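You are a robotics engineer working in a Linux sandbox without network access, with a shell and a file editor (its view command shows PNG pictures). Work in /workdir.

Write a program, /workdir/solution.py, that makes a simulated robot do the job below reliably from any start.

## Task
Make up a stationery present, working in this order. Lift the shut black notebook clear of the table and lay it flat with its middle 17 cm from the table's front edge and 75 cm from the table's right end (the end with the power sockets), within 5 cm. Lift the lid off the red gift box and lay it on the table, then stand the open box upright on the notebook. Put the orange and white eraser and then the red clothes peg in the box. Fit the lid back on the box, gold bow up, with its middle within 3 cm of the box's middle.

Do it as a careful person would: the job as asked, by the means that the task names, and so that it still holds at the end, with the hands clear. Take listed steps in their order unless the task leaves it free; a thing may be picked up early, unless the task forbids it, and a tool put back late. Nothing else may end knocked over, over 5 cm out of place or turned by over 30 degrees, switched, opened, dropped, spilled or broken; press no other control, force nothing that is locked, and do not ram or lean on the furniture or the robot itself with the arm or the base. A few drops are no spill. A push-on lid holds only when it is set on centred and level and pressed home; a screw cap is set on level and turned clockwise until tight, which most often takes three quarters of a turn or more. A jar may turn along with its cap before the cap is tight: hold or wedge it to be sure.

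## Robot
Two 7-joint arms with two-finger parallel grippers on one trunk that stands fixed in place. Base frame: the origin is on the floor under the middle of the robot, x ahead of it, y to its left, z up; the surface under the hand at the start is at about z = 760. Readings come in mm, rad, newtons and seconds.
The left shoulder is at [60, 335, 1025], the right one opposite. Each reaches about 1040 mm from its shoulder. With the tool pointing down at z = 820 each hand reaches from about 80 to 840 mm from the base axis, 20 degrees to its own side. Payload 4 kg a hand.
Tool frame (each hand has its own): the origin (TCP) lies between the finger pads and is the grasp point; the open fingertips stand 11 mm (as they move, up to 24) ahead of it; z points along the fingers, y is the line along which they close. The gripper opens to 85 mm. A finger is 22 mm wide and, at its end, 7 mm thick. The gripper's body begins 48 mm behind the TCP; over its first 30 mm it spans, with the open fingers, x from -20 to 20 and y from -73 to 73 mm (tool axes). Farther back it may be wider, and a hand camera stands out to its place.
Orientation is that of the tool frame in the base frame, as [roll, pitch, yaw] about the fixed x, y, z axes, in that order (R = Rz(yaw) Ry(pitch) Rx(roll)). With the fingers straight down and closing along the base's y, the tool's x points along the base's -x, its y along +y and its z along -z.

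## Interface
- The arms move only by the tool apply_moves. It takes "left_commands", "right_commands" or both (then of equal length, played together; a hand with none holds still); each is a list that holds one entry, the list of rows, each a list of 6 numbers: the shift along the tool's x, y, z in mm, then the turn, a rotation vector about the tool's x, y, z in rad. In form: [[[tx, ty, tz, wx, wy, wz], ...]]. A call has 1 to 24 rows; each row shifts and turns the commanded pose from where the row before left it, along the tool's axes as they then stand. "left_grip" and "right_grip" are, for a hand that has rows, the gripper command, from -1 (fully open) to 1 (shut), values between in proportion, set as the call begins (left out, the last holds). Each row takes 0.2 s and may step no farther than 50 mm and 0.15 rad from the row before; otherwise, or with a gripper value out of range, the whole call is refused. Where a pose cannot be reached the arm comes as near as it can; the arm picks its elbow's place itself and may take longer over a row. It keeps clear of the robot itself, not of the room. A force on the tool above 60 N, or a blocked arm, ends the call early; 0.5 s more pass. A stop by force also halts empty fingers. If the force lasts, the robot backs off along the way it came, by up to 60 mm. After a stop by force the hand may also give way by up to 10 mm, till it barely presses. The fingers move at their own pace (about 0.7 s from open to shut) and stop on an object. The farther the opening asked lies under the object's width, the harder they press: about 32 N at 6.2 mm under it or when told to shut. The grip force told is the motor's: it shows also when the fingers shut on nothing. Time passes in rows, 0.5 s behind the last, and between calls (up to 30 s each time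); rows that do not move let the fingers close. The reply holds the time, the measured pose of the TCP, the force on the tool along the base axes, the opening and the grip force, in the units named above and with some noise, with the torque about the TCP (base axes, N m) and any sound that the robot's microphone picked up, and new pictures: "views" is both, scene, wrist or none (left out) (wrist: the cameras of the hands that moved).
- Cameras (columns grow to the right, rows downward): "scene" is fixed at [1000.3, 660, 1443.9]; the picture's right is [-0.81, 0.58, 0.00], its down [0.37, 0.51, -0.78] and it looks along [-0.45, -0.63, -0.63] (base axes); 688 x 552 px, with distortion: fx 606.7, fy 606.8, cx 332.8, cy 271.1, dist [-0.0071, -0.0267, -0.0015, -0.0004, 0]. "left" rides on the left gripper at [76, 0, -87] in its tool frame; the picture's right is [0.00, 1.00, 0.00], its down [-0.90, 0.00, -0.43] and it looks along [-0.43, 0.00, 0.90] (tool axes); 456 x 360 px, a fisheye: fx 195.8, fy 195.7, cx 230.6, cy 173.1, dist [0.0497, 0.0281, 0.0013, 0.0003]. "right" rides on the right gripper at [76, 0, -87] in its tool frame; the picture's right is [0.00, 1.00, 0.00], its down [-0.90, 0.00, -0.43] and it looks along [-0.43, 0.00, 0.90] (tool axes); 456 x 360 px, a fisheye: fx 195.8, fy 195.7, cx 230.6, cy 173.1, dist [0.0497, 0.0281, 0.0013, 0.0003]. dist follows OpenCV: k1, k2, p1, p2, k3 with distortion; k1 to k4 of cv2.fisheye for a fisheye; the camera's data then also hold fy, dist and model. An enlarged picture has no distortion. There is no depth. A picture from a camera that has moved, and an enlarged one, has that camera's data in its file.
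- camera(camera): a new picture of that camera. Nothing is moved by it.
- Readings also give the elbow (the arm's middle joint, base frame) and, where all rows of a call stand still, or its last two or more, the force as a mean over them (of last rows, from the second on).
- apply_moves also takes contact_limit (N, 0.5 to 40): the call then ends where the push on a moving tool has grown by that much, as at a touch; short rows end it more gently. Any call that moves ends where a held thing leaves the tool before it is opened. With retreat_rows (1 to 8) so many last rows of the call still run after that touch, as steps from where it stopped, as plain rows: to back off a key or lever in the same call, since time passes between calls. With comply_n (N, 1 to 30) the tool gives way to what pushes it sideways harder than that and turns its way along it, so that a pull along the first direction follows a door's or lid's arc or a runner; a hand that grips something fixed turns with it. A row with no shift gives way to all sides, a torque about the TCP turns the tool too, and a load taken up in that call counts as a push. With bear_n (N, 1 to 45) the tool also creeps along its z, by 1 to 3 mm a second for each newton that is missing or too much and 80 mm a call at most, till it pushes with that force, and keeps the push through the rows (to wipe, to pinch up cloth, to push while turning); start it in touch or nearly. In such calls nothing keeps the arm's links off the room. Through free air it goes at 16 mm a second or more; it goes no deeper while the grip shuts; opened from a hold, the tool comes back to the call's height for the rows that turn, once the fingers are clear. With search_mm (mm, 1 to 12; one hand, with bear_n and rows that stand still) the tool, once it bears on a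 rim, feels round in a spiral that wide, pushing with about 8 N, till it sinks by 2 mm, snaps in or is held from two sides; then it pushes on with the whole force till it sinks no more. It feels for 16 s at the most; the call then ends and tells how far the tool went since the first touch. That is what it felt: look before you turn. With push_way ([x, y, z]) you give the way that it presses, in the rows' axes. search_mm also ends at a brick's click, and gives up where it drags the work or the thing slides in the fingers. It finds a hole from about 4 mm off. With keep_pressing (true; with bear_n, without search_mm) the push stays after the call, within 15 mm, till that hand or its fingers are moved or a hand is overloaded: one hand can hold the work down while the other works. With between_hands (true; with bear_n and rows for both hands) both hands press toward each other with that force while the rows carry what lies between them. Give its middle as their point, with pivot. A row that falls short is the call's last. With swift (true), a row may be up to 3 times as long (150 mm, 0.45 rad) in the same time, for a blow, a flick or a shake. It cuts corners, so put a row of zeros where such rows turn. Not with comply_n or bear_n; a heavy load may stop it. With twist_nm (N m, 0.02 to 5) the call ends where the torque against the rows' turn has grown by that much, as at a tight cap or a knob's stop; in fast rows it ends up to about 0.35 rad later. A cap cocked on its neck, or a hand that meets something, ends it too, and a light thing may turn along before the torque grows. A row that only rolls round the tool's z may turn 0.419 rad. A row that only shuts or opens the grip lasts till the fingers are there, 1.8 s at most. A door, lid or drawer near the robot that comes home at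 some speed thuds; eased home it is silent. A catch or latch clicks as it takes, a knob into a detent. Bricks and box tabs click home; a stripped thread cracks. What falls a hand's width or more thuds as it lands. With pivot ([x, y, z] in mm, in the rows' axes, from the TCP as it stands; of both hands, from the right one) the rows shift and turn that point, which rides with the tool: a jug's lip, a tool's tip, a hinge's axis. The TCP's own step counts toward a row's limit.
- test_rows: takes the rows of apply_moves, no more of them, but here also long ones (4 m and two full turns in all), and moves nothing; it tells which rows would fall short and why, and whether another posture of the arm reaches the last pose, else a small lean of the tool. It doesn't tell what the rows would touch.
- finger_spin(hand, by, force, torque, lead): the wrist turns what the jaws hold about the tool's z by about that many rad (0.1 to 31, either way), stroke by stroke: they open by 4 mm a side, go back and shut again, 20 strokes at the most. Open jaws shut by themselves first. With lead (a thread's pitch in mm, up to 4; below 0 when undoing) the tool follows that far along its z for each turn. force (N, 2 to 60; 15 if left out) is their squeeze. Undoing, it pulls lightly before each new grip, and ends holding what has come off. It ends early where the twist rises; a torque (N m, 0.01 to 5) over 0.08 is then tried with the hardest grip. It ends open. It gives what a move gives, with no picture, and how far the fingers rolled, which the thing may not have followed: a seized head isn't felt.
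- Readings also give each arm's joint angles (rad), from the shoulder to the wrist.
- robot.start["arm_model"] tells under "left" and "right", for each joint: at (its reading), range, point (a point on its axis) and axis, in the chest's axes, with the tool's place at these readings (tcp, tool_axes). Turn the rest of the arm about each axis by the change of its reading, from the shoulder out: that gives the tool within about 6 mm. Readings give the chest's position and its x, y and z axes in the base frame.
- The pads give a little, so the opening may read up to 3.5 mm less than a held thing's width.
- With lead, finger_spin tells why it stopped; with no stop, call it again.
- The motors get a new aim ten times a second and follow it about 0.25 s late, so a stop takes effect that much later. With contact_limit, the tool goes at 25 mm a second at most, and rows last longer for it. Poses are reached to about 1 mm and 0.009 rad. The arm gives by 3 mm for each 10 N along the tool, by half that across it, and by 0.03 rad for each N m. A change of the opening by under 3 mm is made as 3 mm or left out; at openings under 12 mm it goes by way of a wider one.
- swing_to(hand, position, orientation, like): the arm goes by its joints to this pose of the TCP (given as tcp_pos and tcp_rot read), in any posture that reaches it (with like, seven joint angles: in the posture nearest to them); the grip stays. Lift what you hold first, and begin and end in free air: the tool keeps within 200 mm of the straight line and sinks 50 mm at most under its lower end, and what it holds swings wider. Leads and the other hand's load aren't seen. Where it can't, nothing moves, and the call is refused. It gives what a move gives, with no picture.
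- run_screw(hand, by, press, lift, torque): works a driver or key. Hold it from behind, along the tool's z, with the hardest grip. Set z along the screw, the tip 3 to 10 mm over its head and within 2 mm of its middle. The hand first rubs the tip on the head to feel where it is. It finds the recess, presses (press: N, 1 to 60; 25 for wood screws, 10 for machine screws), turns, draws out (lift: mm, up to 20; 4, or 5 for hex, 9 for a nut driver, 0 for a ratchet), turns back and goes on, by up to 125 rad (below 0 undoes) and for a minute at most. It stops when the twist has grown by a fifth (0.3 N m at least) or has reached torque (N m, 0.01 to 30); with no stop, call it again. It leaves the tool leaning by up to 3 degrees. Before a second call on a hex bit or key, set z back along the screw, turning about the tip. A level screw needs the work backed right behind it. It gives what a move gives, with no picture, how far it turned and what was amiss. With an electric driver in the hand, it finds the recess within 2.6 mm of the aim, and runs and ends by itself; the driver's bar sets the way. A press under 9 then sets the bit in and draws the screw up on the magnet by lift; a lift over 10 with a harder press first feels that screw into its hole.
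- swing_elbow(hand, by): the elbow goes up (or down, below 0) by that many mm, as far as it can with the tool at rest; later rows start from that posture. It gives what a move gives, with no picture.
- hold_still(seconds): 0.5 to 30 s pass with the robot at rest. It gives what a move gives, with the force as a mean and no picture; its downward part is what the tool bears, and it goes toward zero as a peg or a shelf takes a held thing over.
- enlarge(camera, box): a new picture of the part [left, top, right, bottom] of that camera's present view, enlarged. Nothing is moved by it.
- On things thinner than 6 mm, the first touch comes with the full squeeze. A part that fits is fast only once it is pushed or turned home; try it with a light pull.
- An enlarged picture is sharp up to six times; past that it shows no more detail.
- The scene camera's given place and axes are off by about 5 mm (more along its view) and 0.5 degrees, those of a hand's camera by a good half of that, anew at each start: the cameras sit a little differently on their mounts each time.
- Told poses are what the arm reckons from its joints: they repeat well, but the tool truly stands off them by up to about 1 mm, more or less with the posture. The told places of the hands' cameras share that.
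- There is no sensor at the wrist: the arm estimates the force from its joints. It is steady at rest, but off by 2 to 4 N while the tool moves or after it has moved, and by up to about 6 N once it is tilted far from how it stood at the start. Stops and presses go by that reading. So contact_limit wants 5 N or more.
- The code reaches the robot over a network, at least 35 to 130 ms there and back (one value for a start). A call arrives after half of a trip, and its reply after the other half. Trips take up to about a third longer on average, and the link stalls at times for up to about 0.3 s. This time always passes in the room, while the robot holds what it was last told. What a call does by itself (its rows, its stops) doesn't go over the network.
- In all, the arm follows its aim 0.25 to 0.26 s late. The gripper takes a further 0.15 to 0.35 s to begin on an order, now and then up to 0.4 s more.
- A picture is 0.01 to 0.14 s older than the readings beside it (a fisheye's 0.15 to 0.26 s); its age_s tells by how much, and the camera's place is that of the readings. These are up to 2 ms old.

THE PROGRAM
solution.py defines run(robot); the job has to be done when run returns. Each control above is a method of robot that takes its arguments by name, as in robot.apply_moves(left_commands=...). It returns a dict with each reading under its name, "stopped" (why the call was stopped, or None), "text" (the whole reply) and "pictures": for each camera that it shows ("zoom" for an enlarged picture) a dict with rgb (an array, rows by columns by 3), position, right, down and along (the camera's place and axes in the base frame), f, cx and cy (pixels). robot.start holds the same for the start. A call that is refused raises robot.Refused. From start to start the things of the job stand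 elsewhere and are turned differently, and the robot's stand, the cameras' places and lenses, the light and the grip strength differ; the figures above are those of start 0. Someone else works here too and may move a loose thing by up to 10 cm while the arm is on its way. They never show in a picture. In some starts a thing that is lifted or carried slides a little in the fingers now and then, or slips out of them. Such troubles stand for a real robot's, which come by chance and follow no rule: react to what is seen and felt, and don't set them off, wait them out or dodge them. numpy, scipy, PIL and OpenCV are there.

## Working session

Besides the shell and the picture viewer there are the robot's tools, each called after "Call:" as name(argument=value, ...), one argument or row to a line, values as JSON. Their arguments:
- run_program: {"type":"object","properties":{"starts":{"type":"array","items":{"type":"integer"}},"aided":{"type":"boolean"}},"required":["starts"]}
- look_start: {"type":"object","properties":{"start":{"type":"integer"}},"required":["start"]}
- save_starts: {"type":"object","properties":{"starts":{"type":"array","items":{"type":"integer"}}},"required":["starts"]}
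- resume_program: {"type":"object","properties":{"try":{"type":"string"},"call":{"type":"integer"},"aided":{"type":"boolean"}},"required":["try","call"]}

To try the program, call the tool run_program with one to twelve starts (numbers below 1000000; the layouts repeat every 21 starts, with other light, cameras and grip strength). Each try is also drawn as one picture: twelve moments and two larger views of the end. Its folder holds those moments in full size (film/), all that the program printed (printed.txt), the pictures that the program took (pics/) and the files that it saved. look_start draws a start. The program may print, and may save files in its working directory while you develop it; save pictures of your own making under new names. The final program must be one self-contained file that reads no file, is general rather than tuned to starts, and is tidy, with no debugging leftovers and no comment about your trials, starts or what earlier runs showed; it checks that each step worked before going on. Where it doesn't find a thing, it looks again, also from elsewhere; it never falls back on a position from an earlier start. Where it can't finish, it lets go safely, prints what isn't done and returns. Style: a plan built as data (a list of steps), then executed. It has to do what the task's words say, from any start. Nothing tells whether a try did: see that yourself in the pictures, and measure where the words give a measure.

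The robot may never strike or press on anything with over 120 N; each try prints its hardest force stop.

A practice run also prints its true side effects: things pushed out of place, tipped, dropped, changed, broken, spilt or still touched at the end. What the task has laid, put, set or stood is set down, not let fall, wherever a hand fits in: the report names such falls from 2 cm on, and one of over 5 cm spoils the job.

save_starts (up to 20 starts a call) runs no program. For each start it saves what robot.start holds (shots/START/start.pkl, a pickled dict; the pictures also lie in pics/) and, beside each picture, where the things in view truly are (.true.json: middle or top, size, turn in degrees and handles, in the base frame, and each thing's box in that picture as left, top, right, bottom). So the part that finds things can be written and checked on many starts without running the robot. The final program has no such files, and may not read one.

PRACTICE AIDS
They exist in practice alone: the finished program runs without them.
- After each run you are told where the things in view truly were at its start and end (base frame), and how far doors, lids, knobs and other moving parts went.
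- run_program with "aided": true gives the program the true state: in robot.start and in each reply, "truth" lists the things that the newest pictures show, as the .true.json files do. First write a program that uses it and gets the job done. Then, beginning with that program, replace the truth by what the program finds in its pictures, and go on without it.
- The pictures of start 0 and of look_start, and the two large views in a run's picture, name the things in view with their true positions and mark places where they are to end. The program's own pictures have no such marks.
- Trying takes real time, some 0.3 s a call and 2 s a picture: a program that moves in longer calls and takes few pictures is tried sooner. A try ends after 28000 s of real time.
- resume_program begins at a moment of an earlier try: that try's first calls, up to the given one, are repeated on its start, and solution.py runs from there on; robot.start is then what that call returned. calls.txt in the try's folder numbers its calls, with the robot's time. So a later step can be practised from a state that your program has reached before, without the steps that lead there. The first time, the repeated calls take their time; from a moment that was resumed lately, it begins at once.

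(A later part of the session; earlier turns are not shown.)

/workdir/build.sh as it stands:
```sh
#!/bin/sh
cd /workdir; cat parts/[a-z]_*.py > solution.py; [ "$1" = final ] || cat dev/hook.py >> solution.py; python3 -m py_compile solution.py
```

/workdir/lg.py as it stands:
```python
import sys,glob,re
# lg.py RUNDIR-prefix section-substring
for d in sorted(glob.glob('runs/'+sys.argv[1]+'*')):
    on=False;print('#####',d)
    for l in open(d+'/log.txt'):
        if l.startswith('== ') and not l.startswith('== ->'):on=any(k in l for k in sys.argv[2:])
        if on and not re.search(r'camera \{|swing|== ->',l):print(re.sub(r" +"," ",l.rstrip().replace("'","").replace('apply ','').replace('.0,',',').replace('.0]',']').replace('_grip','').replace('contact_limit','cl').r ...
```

```bash
cd /workdir && python3 lg.py 029_start112 "lift the notebook" | cut -c1-170 | head -48
```

```text
##### runs/029_start112
== lift the notebook and lay it at its place
 35 t70 {right: -0.41} r [ 370 -162 890] F[ 0 -1 0] w60.5
 36 t71 {right: -0.41} r [ 369 -162 890] F[ 0 -1 0] w60.5
 see notebook 0.84 [369.6 -99.8 772.8] yaw 67.0 lean [0.4 0.2]
 38 t75 {right: -0.55} r [418 15 890] F[-1 -2 0] w66.5
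 39 t80 {cl: 6.0} r [418 15 781] F[ 0 -2 1] w66.5
!! recover the fingertips did not come down on the notebook
 40 t83 r [418 15 890] F[2 0 0] w66.5
 41 t87 {right: -0.41} r [ 369 -161 890] F[-1 -1 0] w60.5
 see notebook 0.81 [ 369.5 -100.3 772.8] yaw 66.9 lean [ 0.4 -0.1]
 43 t91 {right: -0.55} r [ 370 -101 890] F[ 0 -1 1] w66.5
 44 t96 {cl: 6.0} r [ 369 -101 790] F[-1 -1 1] w66.5 stopped in row 19 (right hand): the force on the tool changed by as mu
 45 t99 {bear_n: 14, keep_pressing: 1} r [415 -94 790] F[-2 -2 12] w64.8
 TRUE notebook [418, -94, 766] 157.0 0 [760, 773]
 46 t101 r [413 -95 819] F[-1 -1 -1] w66.7
 47 t103 r [414 -95 884] F[-2 -1 0] w66.7
 48 t104 r [413 -96 889] F[0 0 1] w66.7
 49 t108 {right: -0.41} r [ 416 -153 890] F[ 0 -2 -1] w60.0
 see notebook 0.88 [415.8 -93.5 773.1] yaw 66.5 lean [-0.1 -0.2]
 51 t114 {left: -0.41, right: -0.41} l [443 53 897] F[-2 0 0] w60.5 r [ 380 -183 890] F[ 0 -2 0] w60.0
 52 t115 {left: -0.41, right: -0.41} l [455 0 890] F[-1 -1 2] w60.5 r [ 375 -187 890] F[ 0 -2 0] w60.0
 53 t120 {cl: 7.0} l [455 0 782] F[0 1 1] w60.5 r [ 375 -187 782] F[ 0 -2 1] w60.0
 54 t122 l [455 0 782] F[0 1 2] w60.5 r [ 376 -187 782] F[ 0 -2 1] w60.0
 55 t125 l [451 -10 782] F[ 4 13 0] w60.5 r [ 380 -174 781] F[ -3 -14 -1] w60.0
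 56 t127 l [451 -10 782] F[ 5 16 0] w60.5 r [ 380 -174 782] F[ -4 -17 -2] w60.0
 57 t129 l [451 -10 836] F[ 6 15 -1] w60.5 r [ 380 -174 836] F[ -5 -15 0] w60.0
 TRUE notebook [419, -93, 821] 156.0 0 [814, 828]
 58 t132 l [490 21 840] F[-1 0 -1] w60.5 r [ 484 -161 839] F[ 0 -1 1] w60.0
 TRUE notebook [475, -78, 766] 169.0 0 [760, 773]
 59 t135 {cl: 10} l [490 21 787] F[-1 0 0] w60.5 r [ 486 -162 790] F[ 0 -2 2] w60.0 stopped in row 10 (right hand): the force on the tool changed by as mu
 60 t137 l [490 37 786] F[ 0 -1 0] w60.5 r [ 486 -176 789] F[-1 1 0] w60.0
!! recover the notebook is not between the hands
 61 t139 l [491 36 890] F[0 0 0] w60.5
 62 t141 r [ 485 -177 890] F[ 1 -2 0] w60.0
 63 t145 {left: -0.41} l [340 478 951] F[0 0 1] w60.5
 65 t152 {right: -0.41} r [ 486 -131 890] F[ 0 -2 0] w60.0
 66 t153 {right: -0.41} r [ 486 -131 889] F[ 0 -2 1] w60.0
 67 t154 {right: -0.41} r [ 489 -131 889] F[ 0 -1 -1] w60.0
 see notebook 0.90 [472.2 -77.6 773.3] yaw 78.2 lean [-0.1 0.5]
 69 t160 {left: -0.41, right: -0.41} l [482 58 895] F[-2 0 0] w60.5 r [ 455 -174 890] F[-1 0 0] w60.0
 70 t161 {left: -0.41, right: -0.41} l [494 22 890] F[-1 0 0] w60.5 r [ 452 -178 890] F[ 0 -1 0] w60.0
 71 t166 {cl: 7.0} l [494 23 782] F[0 0 1] w60.5 r [ 452 -178 781] F[0 0 0] w60.0
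 72 t168 l [494 22 782] F[0 0 0] w60.5 r [ 452 -178 782] F[0 0 0] w60.0
 73 t171 l [492 10 782] F[ 2 11 -1] w60.5 r [ 456 -165 782] F[ -3 -12 -2] w60.0
 74 t173 l [492 10 782] F[ 3 15 -1] w60.5 r [ 456 -165 782] F[ -2 -16 -1] w60.0
 75 t175 l [492 10 837] F[ 3 14 -2] w60.5 r [ 456 -164 837] F[ -3 -15 0] w60.0
 TRUE notebook [476, -78, 822] 168.0 0 [815, 828]
```

```bash
cd /workdir && ./build.sh final && tail -4 solution.py && awk 'length>120' solution.py | wc -l; grep -c "pickle\|truth\|_log\|open(" solution.py; diff final_026.py solution.py; md5sum solution.py
```

```text
            succeeds(job, PLAN[-1].name, PLAN[-1].act)
            print("Not done: " + "; ".join(left.name for left in PLAN[index:-1] or PLAN[-1:]) + ".")
            return
    print("The present is made up.")
0
0
743a744
>     lever = 800.0    # a hand this far from its shoulder, and pushed toward it, sinks by as much as it gives way
746,747c747,751
<         """Both hands' poses with this gap to the edges, leaning outward, their cameras toward the right."""
<         along, reach = heading(book.yaw), fingertip_reach(self.opening)
---
>         """Both hands' poses with this gap to the edges, leaning outward, their cameras toward the right.
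> 
>         A gap below zero squeezes; a hand that would then sink onto the table is aimed that much higher.
>         """
>         reach, poses = fingertip_reach(self.opening), {}
750,751c754,759
<         return {hand: Pose(book.place + side * span * along + rise * UP, book.yaw + (side - 1) * np.pi,
<                            side * self.lean * along) for hand, side in SIDE.items()}
---
>         for hand, side in SIDE.items():
>             outward = side * heading(book.yaw)
>             place = book.place + span * outward
>             sag = max(-gap, 0.0) * max((shoulder(hand) - place) @ outward, 0.0) / self.lever
>             poses[hand] = Pose(place + (rise + sag) * UP, book.yaw + (side - 1) * np.pi, self.lean * outward)
>         return poses
1015a1024,1032
>         def lead(books, gaps):
>             path = [hold.hands(*stage) for stage in product(books, gaps)]
>             stopped = arms.follow({hand: [poses[hand] for poses in path + path[-1:] * 3] for hand in SIDE})
>             require(not stopped, stopped)
> 
>         def change_gap(old, new):
>             lead([book], np.linspace(old, new, int(abs(new - old) / 2) + 2)[1:])
>             return new
> 
1019,1020c1036
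<                 gap = min(gap, 0.0) - max(1.5, 0.45 * (hold.force - squeeze()))
<                 arms.move(hold.hands(book, gap), 2.0, rest=3)
---
>                 gap = change_gap(gap, min(gap, 0.0) - max(1.5, 0.45 * (hold.force - squeeze())))
1023,1031c1039,1044
<                 path = [hold.hands(pose, gap) for pose in line(book, end, row_count(book, end, step)) + [end] * 3]
<                 book = end
<                 stopped = arms.follow({hand: [poses[hand] for poses in path] for hand in SIDE})
<                 require(not stopped, stopped)
<         finally:
<             lift = arms.aim["left"].place[2] - hold.hands(goal, 0.0)["left"].place[2]
<             if lift > 3:
<                 arms.move({hand: arms.aim[hand].shifted(-lift * UP) for hand in SIDE}, 6.0, contact_limit=10)
<             outward = (7 - gap) * heading(book.yaw)
---
>                 start, book = book, end
>                 lead(line(start, end, row_count(start, end, step)), [gap])
>             change_gap(gap, 7.0)
>         except self.errors:
>             arms.move({hand: arms.aim[hand].at_height(beside[hand].place[2]) for hand in SIDE}, 6.0, contact_limit=10)
>             outward = (7 - min(gap, -8.0)) * heading(book.yaw)
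1032a1046,1047
>             raise
>         finally:
9ab1352f8e96c200dd16726acffb911f  solution.py
```

Call:
run_program(
  starts=[210,211,212,213,214,215,216,217,218,219,220,221],
)

```text
start 210: the program ran to its end; ended at 324 s after 155 calls; force stops 0; side effects: none; picture: runs/030_start210/film.png
truly, at the start (base frame, mm): notebook middle [565.0, -224.0, 766.0], turned 65.0 degrees; front strip top [540.0, -50.0, 760.0], turned -90.0 degrees; box lid middle [680.0, 100.0, 822.0], turned -90.0 degrees; craft table middle [845.0, -50.0, 380.0], turned -90.0 degrees; gift box middle [680.0, 100.0, 791.0], turned -90.0 degrees; eraser middle [721.0, -85.0, 766.0], turned -98.0 degrees; clothes peg middle [606.0, 443.0, 764.0], turned -144.0 degrees; red clothes peg leg middle [607.0, 436.0, 764.0], turned to -0.0 degrees (shut 0.0, open 15.0)
truly, at the end (base frame, mm): notebook middle [584.0, -117.0, 766.0], turned 90.0 degrees; box lid middle [590.0, -119.0, 835.0], turned -91.0 degrees; craft table middle [845.0, -50.0, 380.0], turned -90.0 degrees; gift box middle [589.0, -119.0, 804.0], turned -91.0 degrees; wrapped sweet middle [721.0, 601.0, 772.0], turned -99.0 degrees
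truly, parts that move: red clothes peg leg turns from 0 (shut) to 15 (open) degrees: -0 at the start, -0 to -0 on the way, -0 at the end; glue gun trigger turns from 0 (shut) to 20 (open) degrees: -0 at the start, -0 to -0 on the way, -0 at the end; glue gun stand turns from 55 (shut) to 0 (open) degrees: -0 at the start, -0 to -0 on the way, -0 at the end; glue gun switch turns from -12 (shut) to 12 (open) degrees: 12 at the start, 12 to 12 on the way, 12 at the end
The present is made up.

start 211: the program ran to its end; ended at 314 s after 159 calls; force stops 0; side effects: none; picture: runs/030_start211/film.png
truly, at the start (base frame, mm): notebook middle [465.0, -275.0, 766.0], turned 178.0 degrees; front strip top [490.0, -100.0, 760.0], turned -90.0 degrees; box lid middle [630.0, 50.0, 822.0], turned -90.0 degrees; craft table middle [795.0, -100.0, 380.0], turned -90.0 degrees; gift box middle [630.0, 50.0, 791.0], turned -90.0 degrees; eraser middle [709.0, -213.0, 766.0], turned 82.0 degrees; clothes peg middle [466.0, 144.0, 764.0], turned 47.0 degrees; red clothes peg leg middle [464.0, 151.0, 764.0], turned to -0.0 degrees (shut 0.0, open 15.0)
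truly, at the end (base frame, mm): notebook middle [539.0, -166.0, 766.0], turned 180.0 degrees; box lid middle [543.0, -171.0, 835.0], turned -90.0 degrees; craft table middle [795.0, -100.0, 380.0], turned -90.0 degrees; gift box middle [542.0, -171.0, 804.0], turned -90.0 degrees; wrapped sweet middle [671.0, 551.0, 772.0], turned -99.0 degrees; wrapped sweet middle [671.0, 629.0, 772.0], turned -84.0 degrees; wrapped sweet middle [707.0, 551.0, 772.0], turned -90.0 degrees; wrapped sweet middle [707.0, 629.0, 772.0], turned -93.0 degrees; sweet tray middle [725.0, 590.0, 774.0], turned -90.0 degrees; wrapped sweet middle [743.0, 551.0, 772.0], turned -88.0 degrees
truly, parts that move: red clothes peg leg turns from 0 (shut) to 15 (open) degrees: -0 at the start, -0 to -0 on the way, -0 at the end; glue gun trigger turns from 0 (shut) to 20 (open) degrees: -0 at the start, -0 to -0 on the way, -0 at the end; glue gun switch turns from -12 (shut) to 12 (open) degrees: 12 at the start, 12 to 12 on the way, 12 at the end; glue gun stand turns from 55 (shut) to 0 (open) degrees: -0 at the start, -0 to -0 on the way, -0 at the end
stand the box on the notebook: the fingers did not close on the gift box
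The present is made up.

start 212: the program ran to its end; ended at 319 s after 156 calls; force stops 0; side effects: none; picture: runs/030_start212/film.png
truly, at the start (base frame, mm): notebook middle [525.0, -372.0, 766.0], turned 114.0 degrees; front strip top [540.0, -50.0, 760.0], turned -90.0 degrees; box lid middle [680.0, 100.0, 822.0], turned -90.0 degrees; craft table middle [845.0, -50.0, 380.0], turned -90.0 degrees; gift box middle [680.0, 100.0, 791.0], turned -90.0 degrees; eraser middle [758.0, -190.0, 766.0], turned 65.0 degrees; clothes peg middle [447.0, 336.0, 764.0], turned -156.0 degrees; red clothes peg leg middle [446.0, 328.0, 764.0], turned to -0.0 degrees (shut 0.0, open 15.0)
truly, at the end (base frame, mm): box lid middle [594.0, -117.0, 835.0], turned -91.0 degrees; craft table middle [845.0, -50.0, 380.0], turned -90.0 degrees; gift box middle [592.0, -117.0, 804.0], turned -91.0 degrees; right table drawer middle [638.0, -440.0, 670.0], slid to 0.0 (shut 0.0, open 320.0); left table drawer middle [638.0, 340.0, 670.0], slid to 0.0 (shut 0.0, open 320.0); wrapped sweet middle [721.0, 601.0, 772.0], turned -99.0 degrees
truly, parts that move: red clothes peg leg turns from 0 (shut) to 15 (open) degrees: -0 at the start, -0 to -0 on the way, -0 at the end; left table drawer slides from 0 (shut) to 320 (open) mm: 0 at the start, 0 to 0 on the way, 0 at the end; right table drawer slides from 0 (shut) to 320 (open) mm: 0 at the start, 0 to 0 on the way, 0 at the end; glue gun trigger turns from 0 (shut) to 20 (open) degrees: -0 at the start, -0 to -0 on the way, -0 at the end; glue gun switch turns from -12 (shut) to 12 (open) degrees: 12 at the start, 12 to 12 on the way, 12 at the end; glue gun stand turns from 55 (shut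) to 0 (open) degrees: -0 at the start, -0 to -0 on the way, -0 at the end
The present is made up.

start 213: the program ran to its end; ended at 394 s after 199 calls; force stops 0; side effects: none; picture: runs/030_start213/film.png
truly, at the start (base frame, mm): notebook middle [517.0, -502.0, 766.0], turned 126.0 degrees; front strip top [490.0, -100.0, 760.0], turned -90.0 degrees; box lid middle [630.0, 50.0, 822.0], turned -90.0 degrees; craft table middle [795.0, -100.0, 380.0], turned -90.0 degrees; gift box middle [630.0, 50.0, 791.0], turned -90.0 degrees; eraser middle [692.0, -260.0, 766.0], turned 98.0 degrees; clothes peg middle [585.0, 300.0, 764.0], turned -155.0 degrees; hot glue stick middle [797.0, -357.0, 834.0], turned 11.0 degrees; red clothes peg leg middle [584.0, 292.0, 764.0], turned to -0.0 degrees (shut 0.0, open 15.0); glue gun middle [808.0, -355.0, 800.0], turned 11.0 degrees; glue gun trigger middle [814.0, -354.0, 788.0], turned to -0.0 degrees (shut 0.0, open 20.0); glitter bauble middle [799.0, -263.0, 775.0], turned 41.0 degrees
truly, at the end (base frame, mm): notebook middle [539.0, -175.0, 766.0], turned 90.0 degrees; front strip top [490.0, -100.0, 760.0], turned -90.0 degrees; box lid middle [546.0, -178.0, 835.0], turned -90.0 degrees; craft table middle [795.0, -100.0, 380.0], turned -90.0 degrees; gift box middle [545.0, -178.0, 804.0], turned -90.0 degrees
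truly, parts that move: red clothes peg leg turns from 0 (shut) to 15 (open) degrees: -0 at the start, -0 to -0 on the way, -0 at the end; glue gun trigger turns from 0 (shut) to 20 (open) degrees: -0 at the start, -0 to -0 on the way, -0 at the end; glue gun switch turns from -12 (shut) to 12 (open) degrees: 12 at the start, 12 to 12 on the way, 12 at the end; glue gun stand turns from 55 (shut) to 0 (open) degrees: -0 at the start, -0 to -0 on the way, -0 at the end
fit the lid on the box: stopped in row 5 (left hand): the held thing left the tool; the commanded pose is now the measured one
fit the lid on the box: stopped in row 11 (left hand): the held thing left the tool; the commanded pose is now the measured one
fit the lid on the box: the fingers did not close on the lid
The present is made up.

start 214: the program ran to its end; ended at 314 s after 148 calls; force stops 0; side effects: none; picture: runs/030_start214/film.png
truly, at the start (base frame, mm): notebook middle [459.0, -276.0, 766.0], turned -178.0 degrees; front strip top [440.0, -50.0, 760.0], turned -90.0 degrees; box lid middle [580.0, 100.0, 822.0], turned -90.0 degrees; craft table middle [745.0, -50.0, 380.0], turned -90.0 degrees; gift box middle [580.0, 100.0, 791.0], turned -90.0 degrees; eraser middle [608.0, -164.0, 766.0], turned 24.0 degrees; clothes peg middle [490.0, 481.0, 764.0], turned 145.0 degrees; red clothes peg leg middle [483.0, 478.0, 764.0], turned to -0.0 degrees (shut 0.0, open 15.0)
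truly, at the end (base frame, mm): notebook middle [487.0, -118.0, 766.0], turned -180.0 degrees; front strip top [440.0, -50.0, 760.0], turned -90.0 degrees; box lid middle [491.0, -124.0, 835.0], turned -90.0 degrees; craft table middle [745.0, -50.0, 380.0], turned -90.0 degrees; gift box middle [490.0, -124.0, 804.0], turned -90.0 degrees; right table drawer middle [538.0, -440.0, 670.0], slid to 0.0 (shut 0.0, open 320.0); wrapped sweet middle [621.0, 601.0, 772.0], turned -99.0 degrees; left table drawer middle [538.0, 340.0, 670.0], slid to 0.0 (shut 0.0, open 320.0); wrapped sweet middle [657.0, 601.0, 772.0], turned -90.0 degrees; wrapped sweet middle [621.0, 679.0, 772.0], turned -84.0 degrees; glue gun cord middle [696.0, -537.0, 766.0]; wrapped sweet middle [693.0, 601.0, 772.0], turned -88.0 degrees; sweet tray middle [675.0, 640.0, 774.0], turned -90.0 degrees; wrapped sweet middle [657.0, 679.0, 772.0], turned -93.0 degrees; glue gun switch middle [706.0, -301.0, 782.0], turned to 12.0 degrees (shut -12.0, open 12.0); wrapped sweet middle [693.0, 679.0, 772.0], turned -92.0 degrees
truly, parts that move: red clothes peg leg turns from 0 (shut) to 15 (open) degrees: -0 at the start, -0 to -0 on the way, -0 at the end; left table drawer slides from 0 (shut) to 320 (open) mm: 0 at the start, 0 to 0 on the way, 0 at the end; right table drawer slides from 0 (shut) to 320 (open) mm: 0 at the start, 0 to 0 on the way, 0 at the end; glue gun trigger turns from 0 (shut) to 20 (open) degrees: -0 at the start, -0 to -0 on the way, -0 at the end; glue gun switch turns from -12 (shut) to 12 (open) degrees: 12 at the start, 12 to 12 on the way, 12 at the end
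The present is made up.

start 215: the program ran to its end; ended at 325 s after 156 calls; force stops 0; side effects: none; picture: runs/030_start215/film.png
truly, at the start (base frame, mm): notebook middle [499.0, -524.0, 766.0], turned -125.0 degrees; front strip top [490.0, -50.0, 760.0], turned -90.0 degrees; box lid middle [630.0, 100.0, 822.0], turned -90.0 degrees; craft table middle [795.0, -50.0, 380.0], turned -90.0 degrees; gift box middle [630.0, 100.0, 791.0], turned -90.0 degrees; eraser middle [724.0, -159.0, 766.0], turned -14.0 degrees; clothes peg middle [510.0, 86.0, 764.0], turned 35.0 degrees; red clothes peg leg middle [509.0, 94.0, 764.0], turned to -0.0 degrees (shut 0.0, open 15.0); hot glue stick middle [797.0, -307.0, 834.0], turned 11.0 degrees; glue gun middle [808.0, -305.0, 800.0], turned 11.0 degrees; glitter bauble middle [799.0, -213.0, 775.0], turned 41.0 degrees; glue gun trigger middle [814.0, -304.0, 788.0], turned to -0.0 degrees (shut 0.0, open 20.0)
truly, at the end (base frame, mm): notebook middle [535.0, -112.0, 766.0], turned -90.0 degrees; box lid middle [542.0, -117.0, 835.0], turned -90.0 degrees; craft table middle [795.0, -50.0, 380.0], turned -90.0 degrees; gift box middle [542.0, -117.0, 804.0], turned -90.0 degrees; wrapped sweet middle [671.0, 601.0, 772.0], turned -99.0 degrees; wrapped sweet middle [671.0, 679.0, 772.0], turned -84.0 degrees; wrapped sweet middle [707.0, 601.0, 772.0], turned -90.0 degrees
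truly, parts that move: red clothes peg leg turns from 0 (shut) to 15 (open) degrees: -0 at the start, -0 to -0 on the way, -0 at the end; glue gun trigger turns from 0 (shut) to 20 (open) degrees: -0 at the start, -0 to -0 on the way, -0 at the end; glue gun stand turns from 55 (shut) to 0 (open) degrees: -0 at the start, -0 to -0 on the way, -0 at the end; glue gun switch turns from -12 (shut) to 12 (open) degrees: 12 at the start, 12 to 12 on the way, 12 at the end
The present is made up.

start 216: the program ran to its end; ended at 381 s after 193 calls; force stops 0; side effects: none; picture: runs/030_start216/film.png
truly, at the start (base frame, mm): notebook middle [467.0, -116.0, 766.0], turned 169.0 degrees; front strip top [490.0, 0.0, 760.0], turned -90.0 degrees; box lid middle [630.0, 150.0, 822.0], turned -90.0 degrees; craft table middle [795.0, 0.0, 380.0], turned -90.0 degrees; gift box middle [630.0, 150.0, 791.0], turned -90.0 degrees; eraser middle [725.0, 28.0, 766.0], turned -32.0 degrees; clothes peg middle [458.0, 294.0, 764.0], turned -22.0 degrees; red clothes peg leg middle [464.0, 299.0, 764.0], turned to -0.0 degrees (shut 0.0, open 15.0)
truly, at the end (base frame, mm): notebook middle [538.0, -67.0, 766.0], turned -180.0 degrees; box lid middle [544.0, -74.0, 835.0], turned -90.0 degrees; craft table middle [795.0, 0.0, 380.0], turned -90.0 degrees; gift box middle [543.0, -74.0, 804.0], turned -90.0 degrees; wrapped sweet middle [671.0, 651.0, 772.0], turned -99.0 degrees; wrapped sweet middle [707.0, 651.0, 772.0], turned -90.0 degrees; glue gun cord middle [746.0, -487.0, 766.0]
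truly, parts that move: red clothes peg leg turns from 0 (shut) to 15 (open) degrees: -0 at the start, -0 to -0 on the way, -0 at the end; glue gun trigger turns from 0 (shut) to 20 (open) degrees: -0 at the start, -0 to -0 on the way, -0 at the end; glue gun switch turns from -12 (shut) to 12 (open) degrees: 12 at the start, 12 to 12 on the way, 12 at the end
lay the lid on the table: stopped in row 10 (left hand): the held thing left the tool; the commanded pose is now the measured one
stand the box on the notebook: stopped in row 10 (left hand): the held thing left the tool; the commanded pose is now the measured one
stand the box on the notebook: the gift box has moved
fit the lid on the box: stopped in row 7 (left hand): the held thing left the tool; the commanded pose is now the measured one
The present is made up.

start 217: the program ran to its end; ended at 337 s after 166 calls; force stops 0; side effects: none; picture: runs/030_start217/film.png
truly, at the start (base frame, mm): notebook middle [372.0, -101.0, 766.0], turned 157.0 degrees; front strip top [440.0, 0.0, 760.0], turned -90.0 degrees; box lid middle [580.0, 150.0, 822.0], turned -90.0 degrees; craft table middle [745.0, 0.0, 380.0], turned -90.0 degrees; gift box middle [580.0, 150.0, 791.0], turned -90.0 degrees; eraser middle [713.0, -25.0, 766.0], turned -69.0 degrees; clothes peg middle [411.0, 492.0, 764.0], turned 106.0 degrees; red clothes peg leg middle [404.0, 494.0, 764.0], turned to -0.0 degrees (shut 0.0, open 15.0); hot glue stick middle [747.0, -257.0, 834.0], turned 11.0 degrees; glitter bauble middle [749.0, -163.0, 775.0], turned 41.0 degrees
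truly, at the end (base frame, mm): notebook middle [493.0, -74.0, 766.0], turned -180.0 degrees; box lid middle [497.0, -76.0, 835.0], turned -90.0 degrees; craft table middle [745.0, 0.0, 380.0], turned -90.0 degrees; gift box middle [497.0, -77.0, 804.0], turned -90.0 degrees; glue gun cord middle [696.0, -487.0, 766.0]; glue gun plug middle [673.0, -735.0, 806.0], turned 180.0 degrees
truly, parts that move: red clothes peg leg turns from 0 (shut) to 15 (open) degrees: -0 at the start, -0 to -0 on the way, -0 at the end; glue gun trigger turns from 0 (shut) to 20 (open) degrees: -0 at the start, -0 to -0 on the way, -0 at the end; glue gun switch turns from -12 (shut) to 12 (open) degrees: 12 at the start, 12 to 12 on the way, 12 at the end
fit the lid on the box: stopped in row 4 (left hand): the held thing left the tool; the commanded pose is now the measured one
The present is made up.

start 218: the program ran to its end; ended at 308 s after 147 calls; force stops 0; side effects: none; picture: runs/030_start218/film.png
truly, at the start (base frame, mm): notebook middle [584.0, -195.0, 766.0], turned -47.0 degrees; front strip top [540.0, -50.0, 760.0], turned -90.0 degrees; box lid middle [680.0, 100.0, 822.0], turned -90.0 degrees; craft table middle [845.0, -50.0, 380.0], turned -90.0 degrees; gift box middle [680.0, 100.0, 791.0], turned -90.0 degrees; eraser middle [742.0, -122.0, 766.0], turned 41.0 degrees; clothes peg middle [558.0, 170.0, 764.0], turned 35.0 degrees; red clothes peg leg middle [557.0, 178.0, 764.0], turned to -0.0 degrees (shut 0.0, open 15.0)
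truly, at the end (base frame, mm): notebook middle [587.0, -116.0, 766.0], turned -90.0 degrees; box lid middle [589.0, -122.0, 835.0], turned -90.0 degrees; craft table middle [845.0, -50.0, 380.0], turned -90.0 degrees; gift box middle [590.0, -122.0, 804.0], turned -90.0 degrees
truly, parts that move: red clothes peg leg turns from 0 (shut) to 15 (open) degrees: -0 at the start, -0 to -0 on the way, -0 at the end; glue gun trigger turns from 0 (shut) to 20 (open) degrees: -0 at the start, -0 to -0 on the way, -0 at the end; glue gun switch turns from -12 (shut) to 12 (open) degrees: 12 at the start, 12 to 12 on the way, 12 at the end; glue gun stand turns from 55 (shut) to 0 (open) degrees: -0 at the start, -0 to -0 on the way, -0 at the end
The present is made up.

start 219: the program ran to its end; ended at 306 s after 147 calls; force stops 0; side effects: none; picture: runs/030_start219/film.png
truly, at the start (base frame, mm): notebook middle [472.0, -198.0, 766.0], turned 76.0 degrees; front strip top [490.0, -100.0, 760.0], turned -90.0 degrees; box lid middle [630.0, 50.0, 822.0], turned -90.0 degrees; craft table middle [795.0, -100.0, 380.0], turned -90.0 degrees; gift box middle [630.0, 50.0, 791.0], turned -90.0 degrees; eraser middle [638.0, -300.0, 766.0], turned 122.0 degrees; clothes peg middle [515.0, 316.0, 764.0], turned -99.0 degrees; red clothes peg leg middle [521.0, 312.0, 764.0], turned to -0.0 degrees (shut 0.0, open 15.0); hot glue stick middle [797.0, -357.0, 834.0], turned 11.0 degrees; glue gun switch middle [756.0, -351.0, 782.0], turned to 12.0 degrees (shut -12.0, open 12.0); glue gun feed collar middle [821.0, -352.0, 822.0], slid to -0.0 (shut 0.0, open 4.0); glitter bauble middle [799.0, -263.0, 775.0], turned 41.0 degrees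; glue gun middle [808.0, -355.0, 800.0], turned 11.0 degrees; glue gun trigger middle [814.0, -354.0, 788.0], turned to -0.0 degrees (shut 0.0, open 20.0)
truly, at the end (base frame, mm): notebook middle [537.0, -170.0, 766.0], turned 90.0 degrees; front strip top [490.0, -100.0, 760.0], turned -90.0 degrees; box lid middle [543.0, -174.0, 835.0], turned -90.0 degrees; craft table middle [795.0, -100.0, 380.0], turned -90.0 degrees; gift box middle [542.0, -174.0, 804.0], turned -91.0 degrees
truly, parts that move: red clothes peg leg turns from 0 (shut) to 15 (open) degrees: -0 at the start, -0 to -0 on the way, -0 at the end; glue gun switch turns from -12 (shut) to 12 (open) degrees: 12 at the start, 12 to 12 on the way, 12 at the end; glue gun feed collar slides from 0 (shut) to 4 (open) mm: -0 at the start, -0 to -0 on the way, -0 at the end; glue gun trigger turns from 0 (shut) to 20 (open) degrees: -0 at the start, -0 to -0 on the way, -0 at the end; glue gun stand turns from 55 (shut) to 0 (open) degrees: -0 at the start, -0 to -0 on the way, -0 at the end
The present is made up.

start 220: the program ran to its end; ended at 384 s after 190 calls; force stops 0; side effects: none; picture: runs/030_start220/film.png
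truly, at the start (base frame, mm): notebook middle [520.0, -219.0, 766.0], turned 141.0 degrees; front strip top [540.0, -50.0, 760.0], turned -90.0 degrees; box lid middle [680.0, 100.0, 822.0], turned -90.0 degrees; craft table middle [845.0, -50.0, 380.0], turned -90.0 degrees; gift box middle [680.0, 100.0, 791.0], turned -90.0 degrees; eraser middle [732.0, -180.0, 766.0], turned 108.0 degrees; clothes peg middle [467.0, 387.0, 764.0], turned 0.0 degrees; red clothes peg leg middle [471.0, 393.0, 764.0], turned to -0.0 degrees (shut 0.0, open 15.0); glue gun switch middle [806.0, -301.0, 782.0], turned to 12.0 degrees (shut -12.0, open 12.0); hot glue stick middle [847.0, -307.0, 834.0], turned 11.0 degrees; glitter bauble middle [849.0, -213.0, 775.0], turned 41.0 degrees; glue gun middle [858.0, -305.0, 800.0], turned 11.0 degrees
truly, at the end (base frame, mm): notebook middle [584.0, -115.0, 766.0], turned 90.0 degrees; box lid middle [590.0, -116.0, 835.0], turned -91.0 degrees; craft table middle [845.0, -50.0, 380.0], turned -90.0 degrees; gift box middle [589.0, -116.0, 804.0], turned -91.0 degrees
truly, parts that move: red clothes peg leg turns from 0 (shut) to 15 (open) degrees: -0 at the start, -0 to -0 on the way, -0 at the end; glue gun switch turns from -12 (shut) to 12 (open) degrees: 12 at the start, 12 to 12 on the way, 12 at the end; glue gun trigger turns from 0 (shut) to 20 (open) degrees: -0 at the start, -0 to -0 on the way, -0 at the end; glue gun stand turns from 55 (shut) to 0 (open) degrees: -0 at the start, -0 to -0 on the way, -0 at the end
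put the eraser in the box: stopped in row 4 (right hand): the held thing left the tool; the commanded pose is now the measured one
put the eraser in the box: the fingers did not close on the eraser
The present is made up.

start 221: the program ran to its end; ended at 315 s after 156 calls; force stops 0; side effects: none; picture: runs/030_start221/film.png
truly, at the start (base frame, mm): notebook middle [547.0, -560.0, 766.0], turned -163.0 degrees; front strip top [490.0, -100.0, 760.0], turned -90.0 degrees; box lid middle [630.0, 50.0, 822.0], turned -90.0 degrees; craft table middle [795.0, -100.0, 380.0], turned -90.0 degrees; gift box middle [630.0, 50.0, 791.0], turned -90.0 degrees; eraser middle [688.0, -173.0, 766.0], turned 74.0 degrees; clothes peg middle [511.0, 179.0, 764.0], turned 164.0 degrees; red clothes peg leg middle [505.0, 174.0, 764.0], turned to -0.0 degrees (shut 0.0, open 15.0); hot glue stick middle [797.0, -357.0, 834.0], turned 11.0 degrees
truly, at the end (base frame, mm): notebook middle [539.0, -167.0, 766.0], turned 180.0 degrees; box lid middle [542.0, -170.0, 835.0], turned -90.0 degrees; craft table middle [795.0, -100.0, 380.0], turned -90.0 degrees; gift box middle [541.0, -170.0, 804.0], turned -90.0 degrees
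truly, parts that move: red clothes peg leg turns from 0 (shut) to 15 (open) degrees: -0 at the start, -0 to -0 on the way, -0 at the end; glue gun trigger turns from 0 (shut) to 20 (open) degrees: -0 at the start, -0 to -0 on the way, -0 at the end; glue gun stand turns from 55 (shut) to 0 (open) degrees: -0 at the start, -0 to -0 on the way, -0 at the end; glue gun switch turns from -12 (shut) to 12 (open) degrees: 12 at the start, 12 to 12 on the way, 12 at the end
The present is made up.
```

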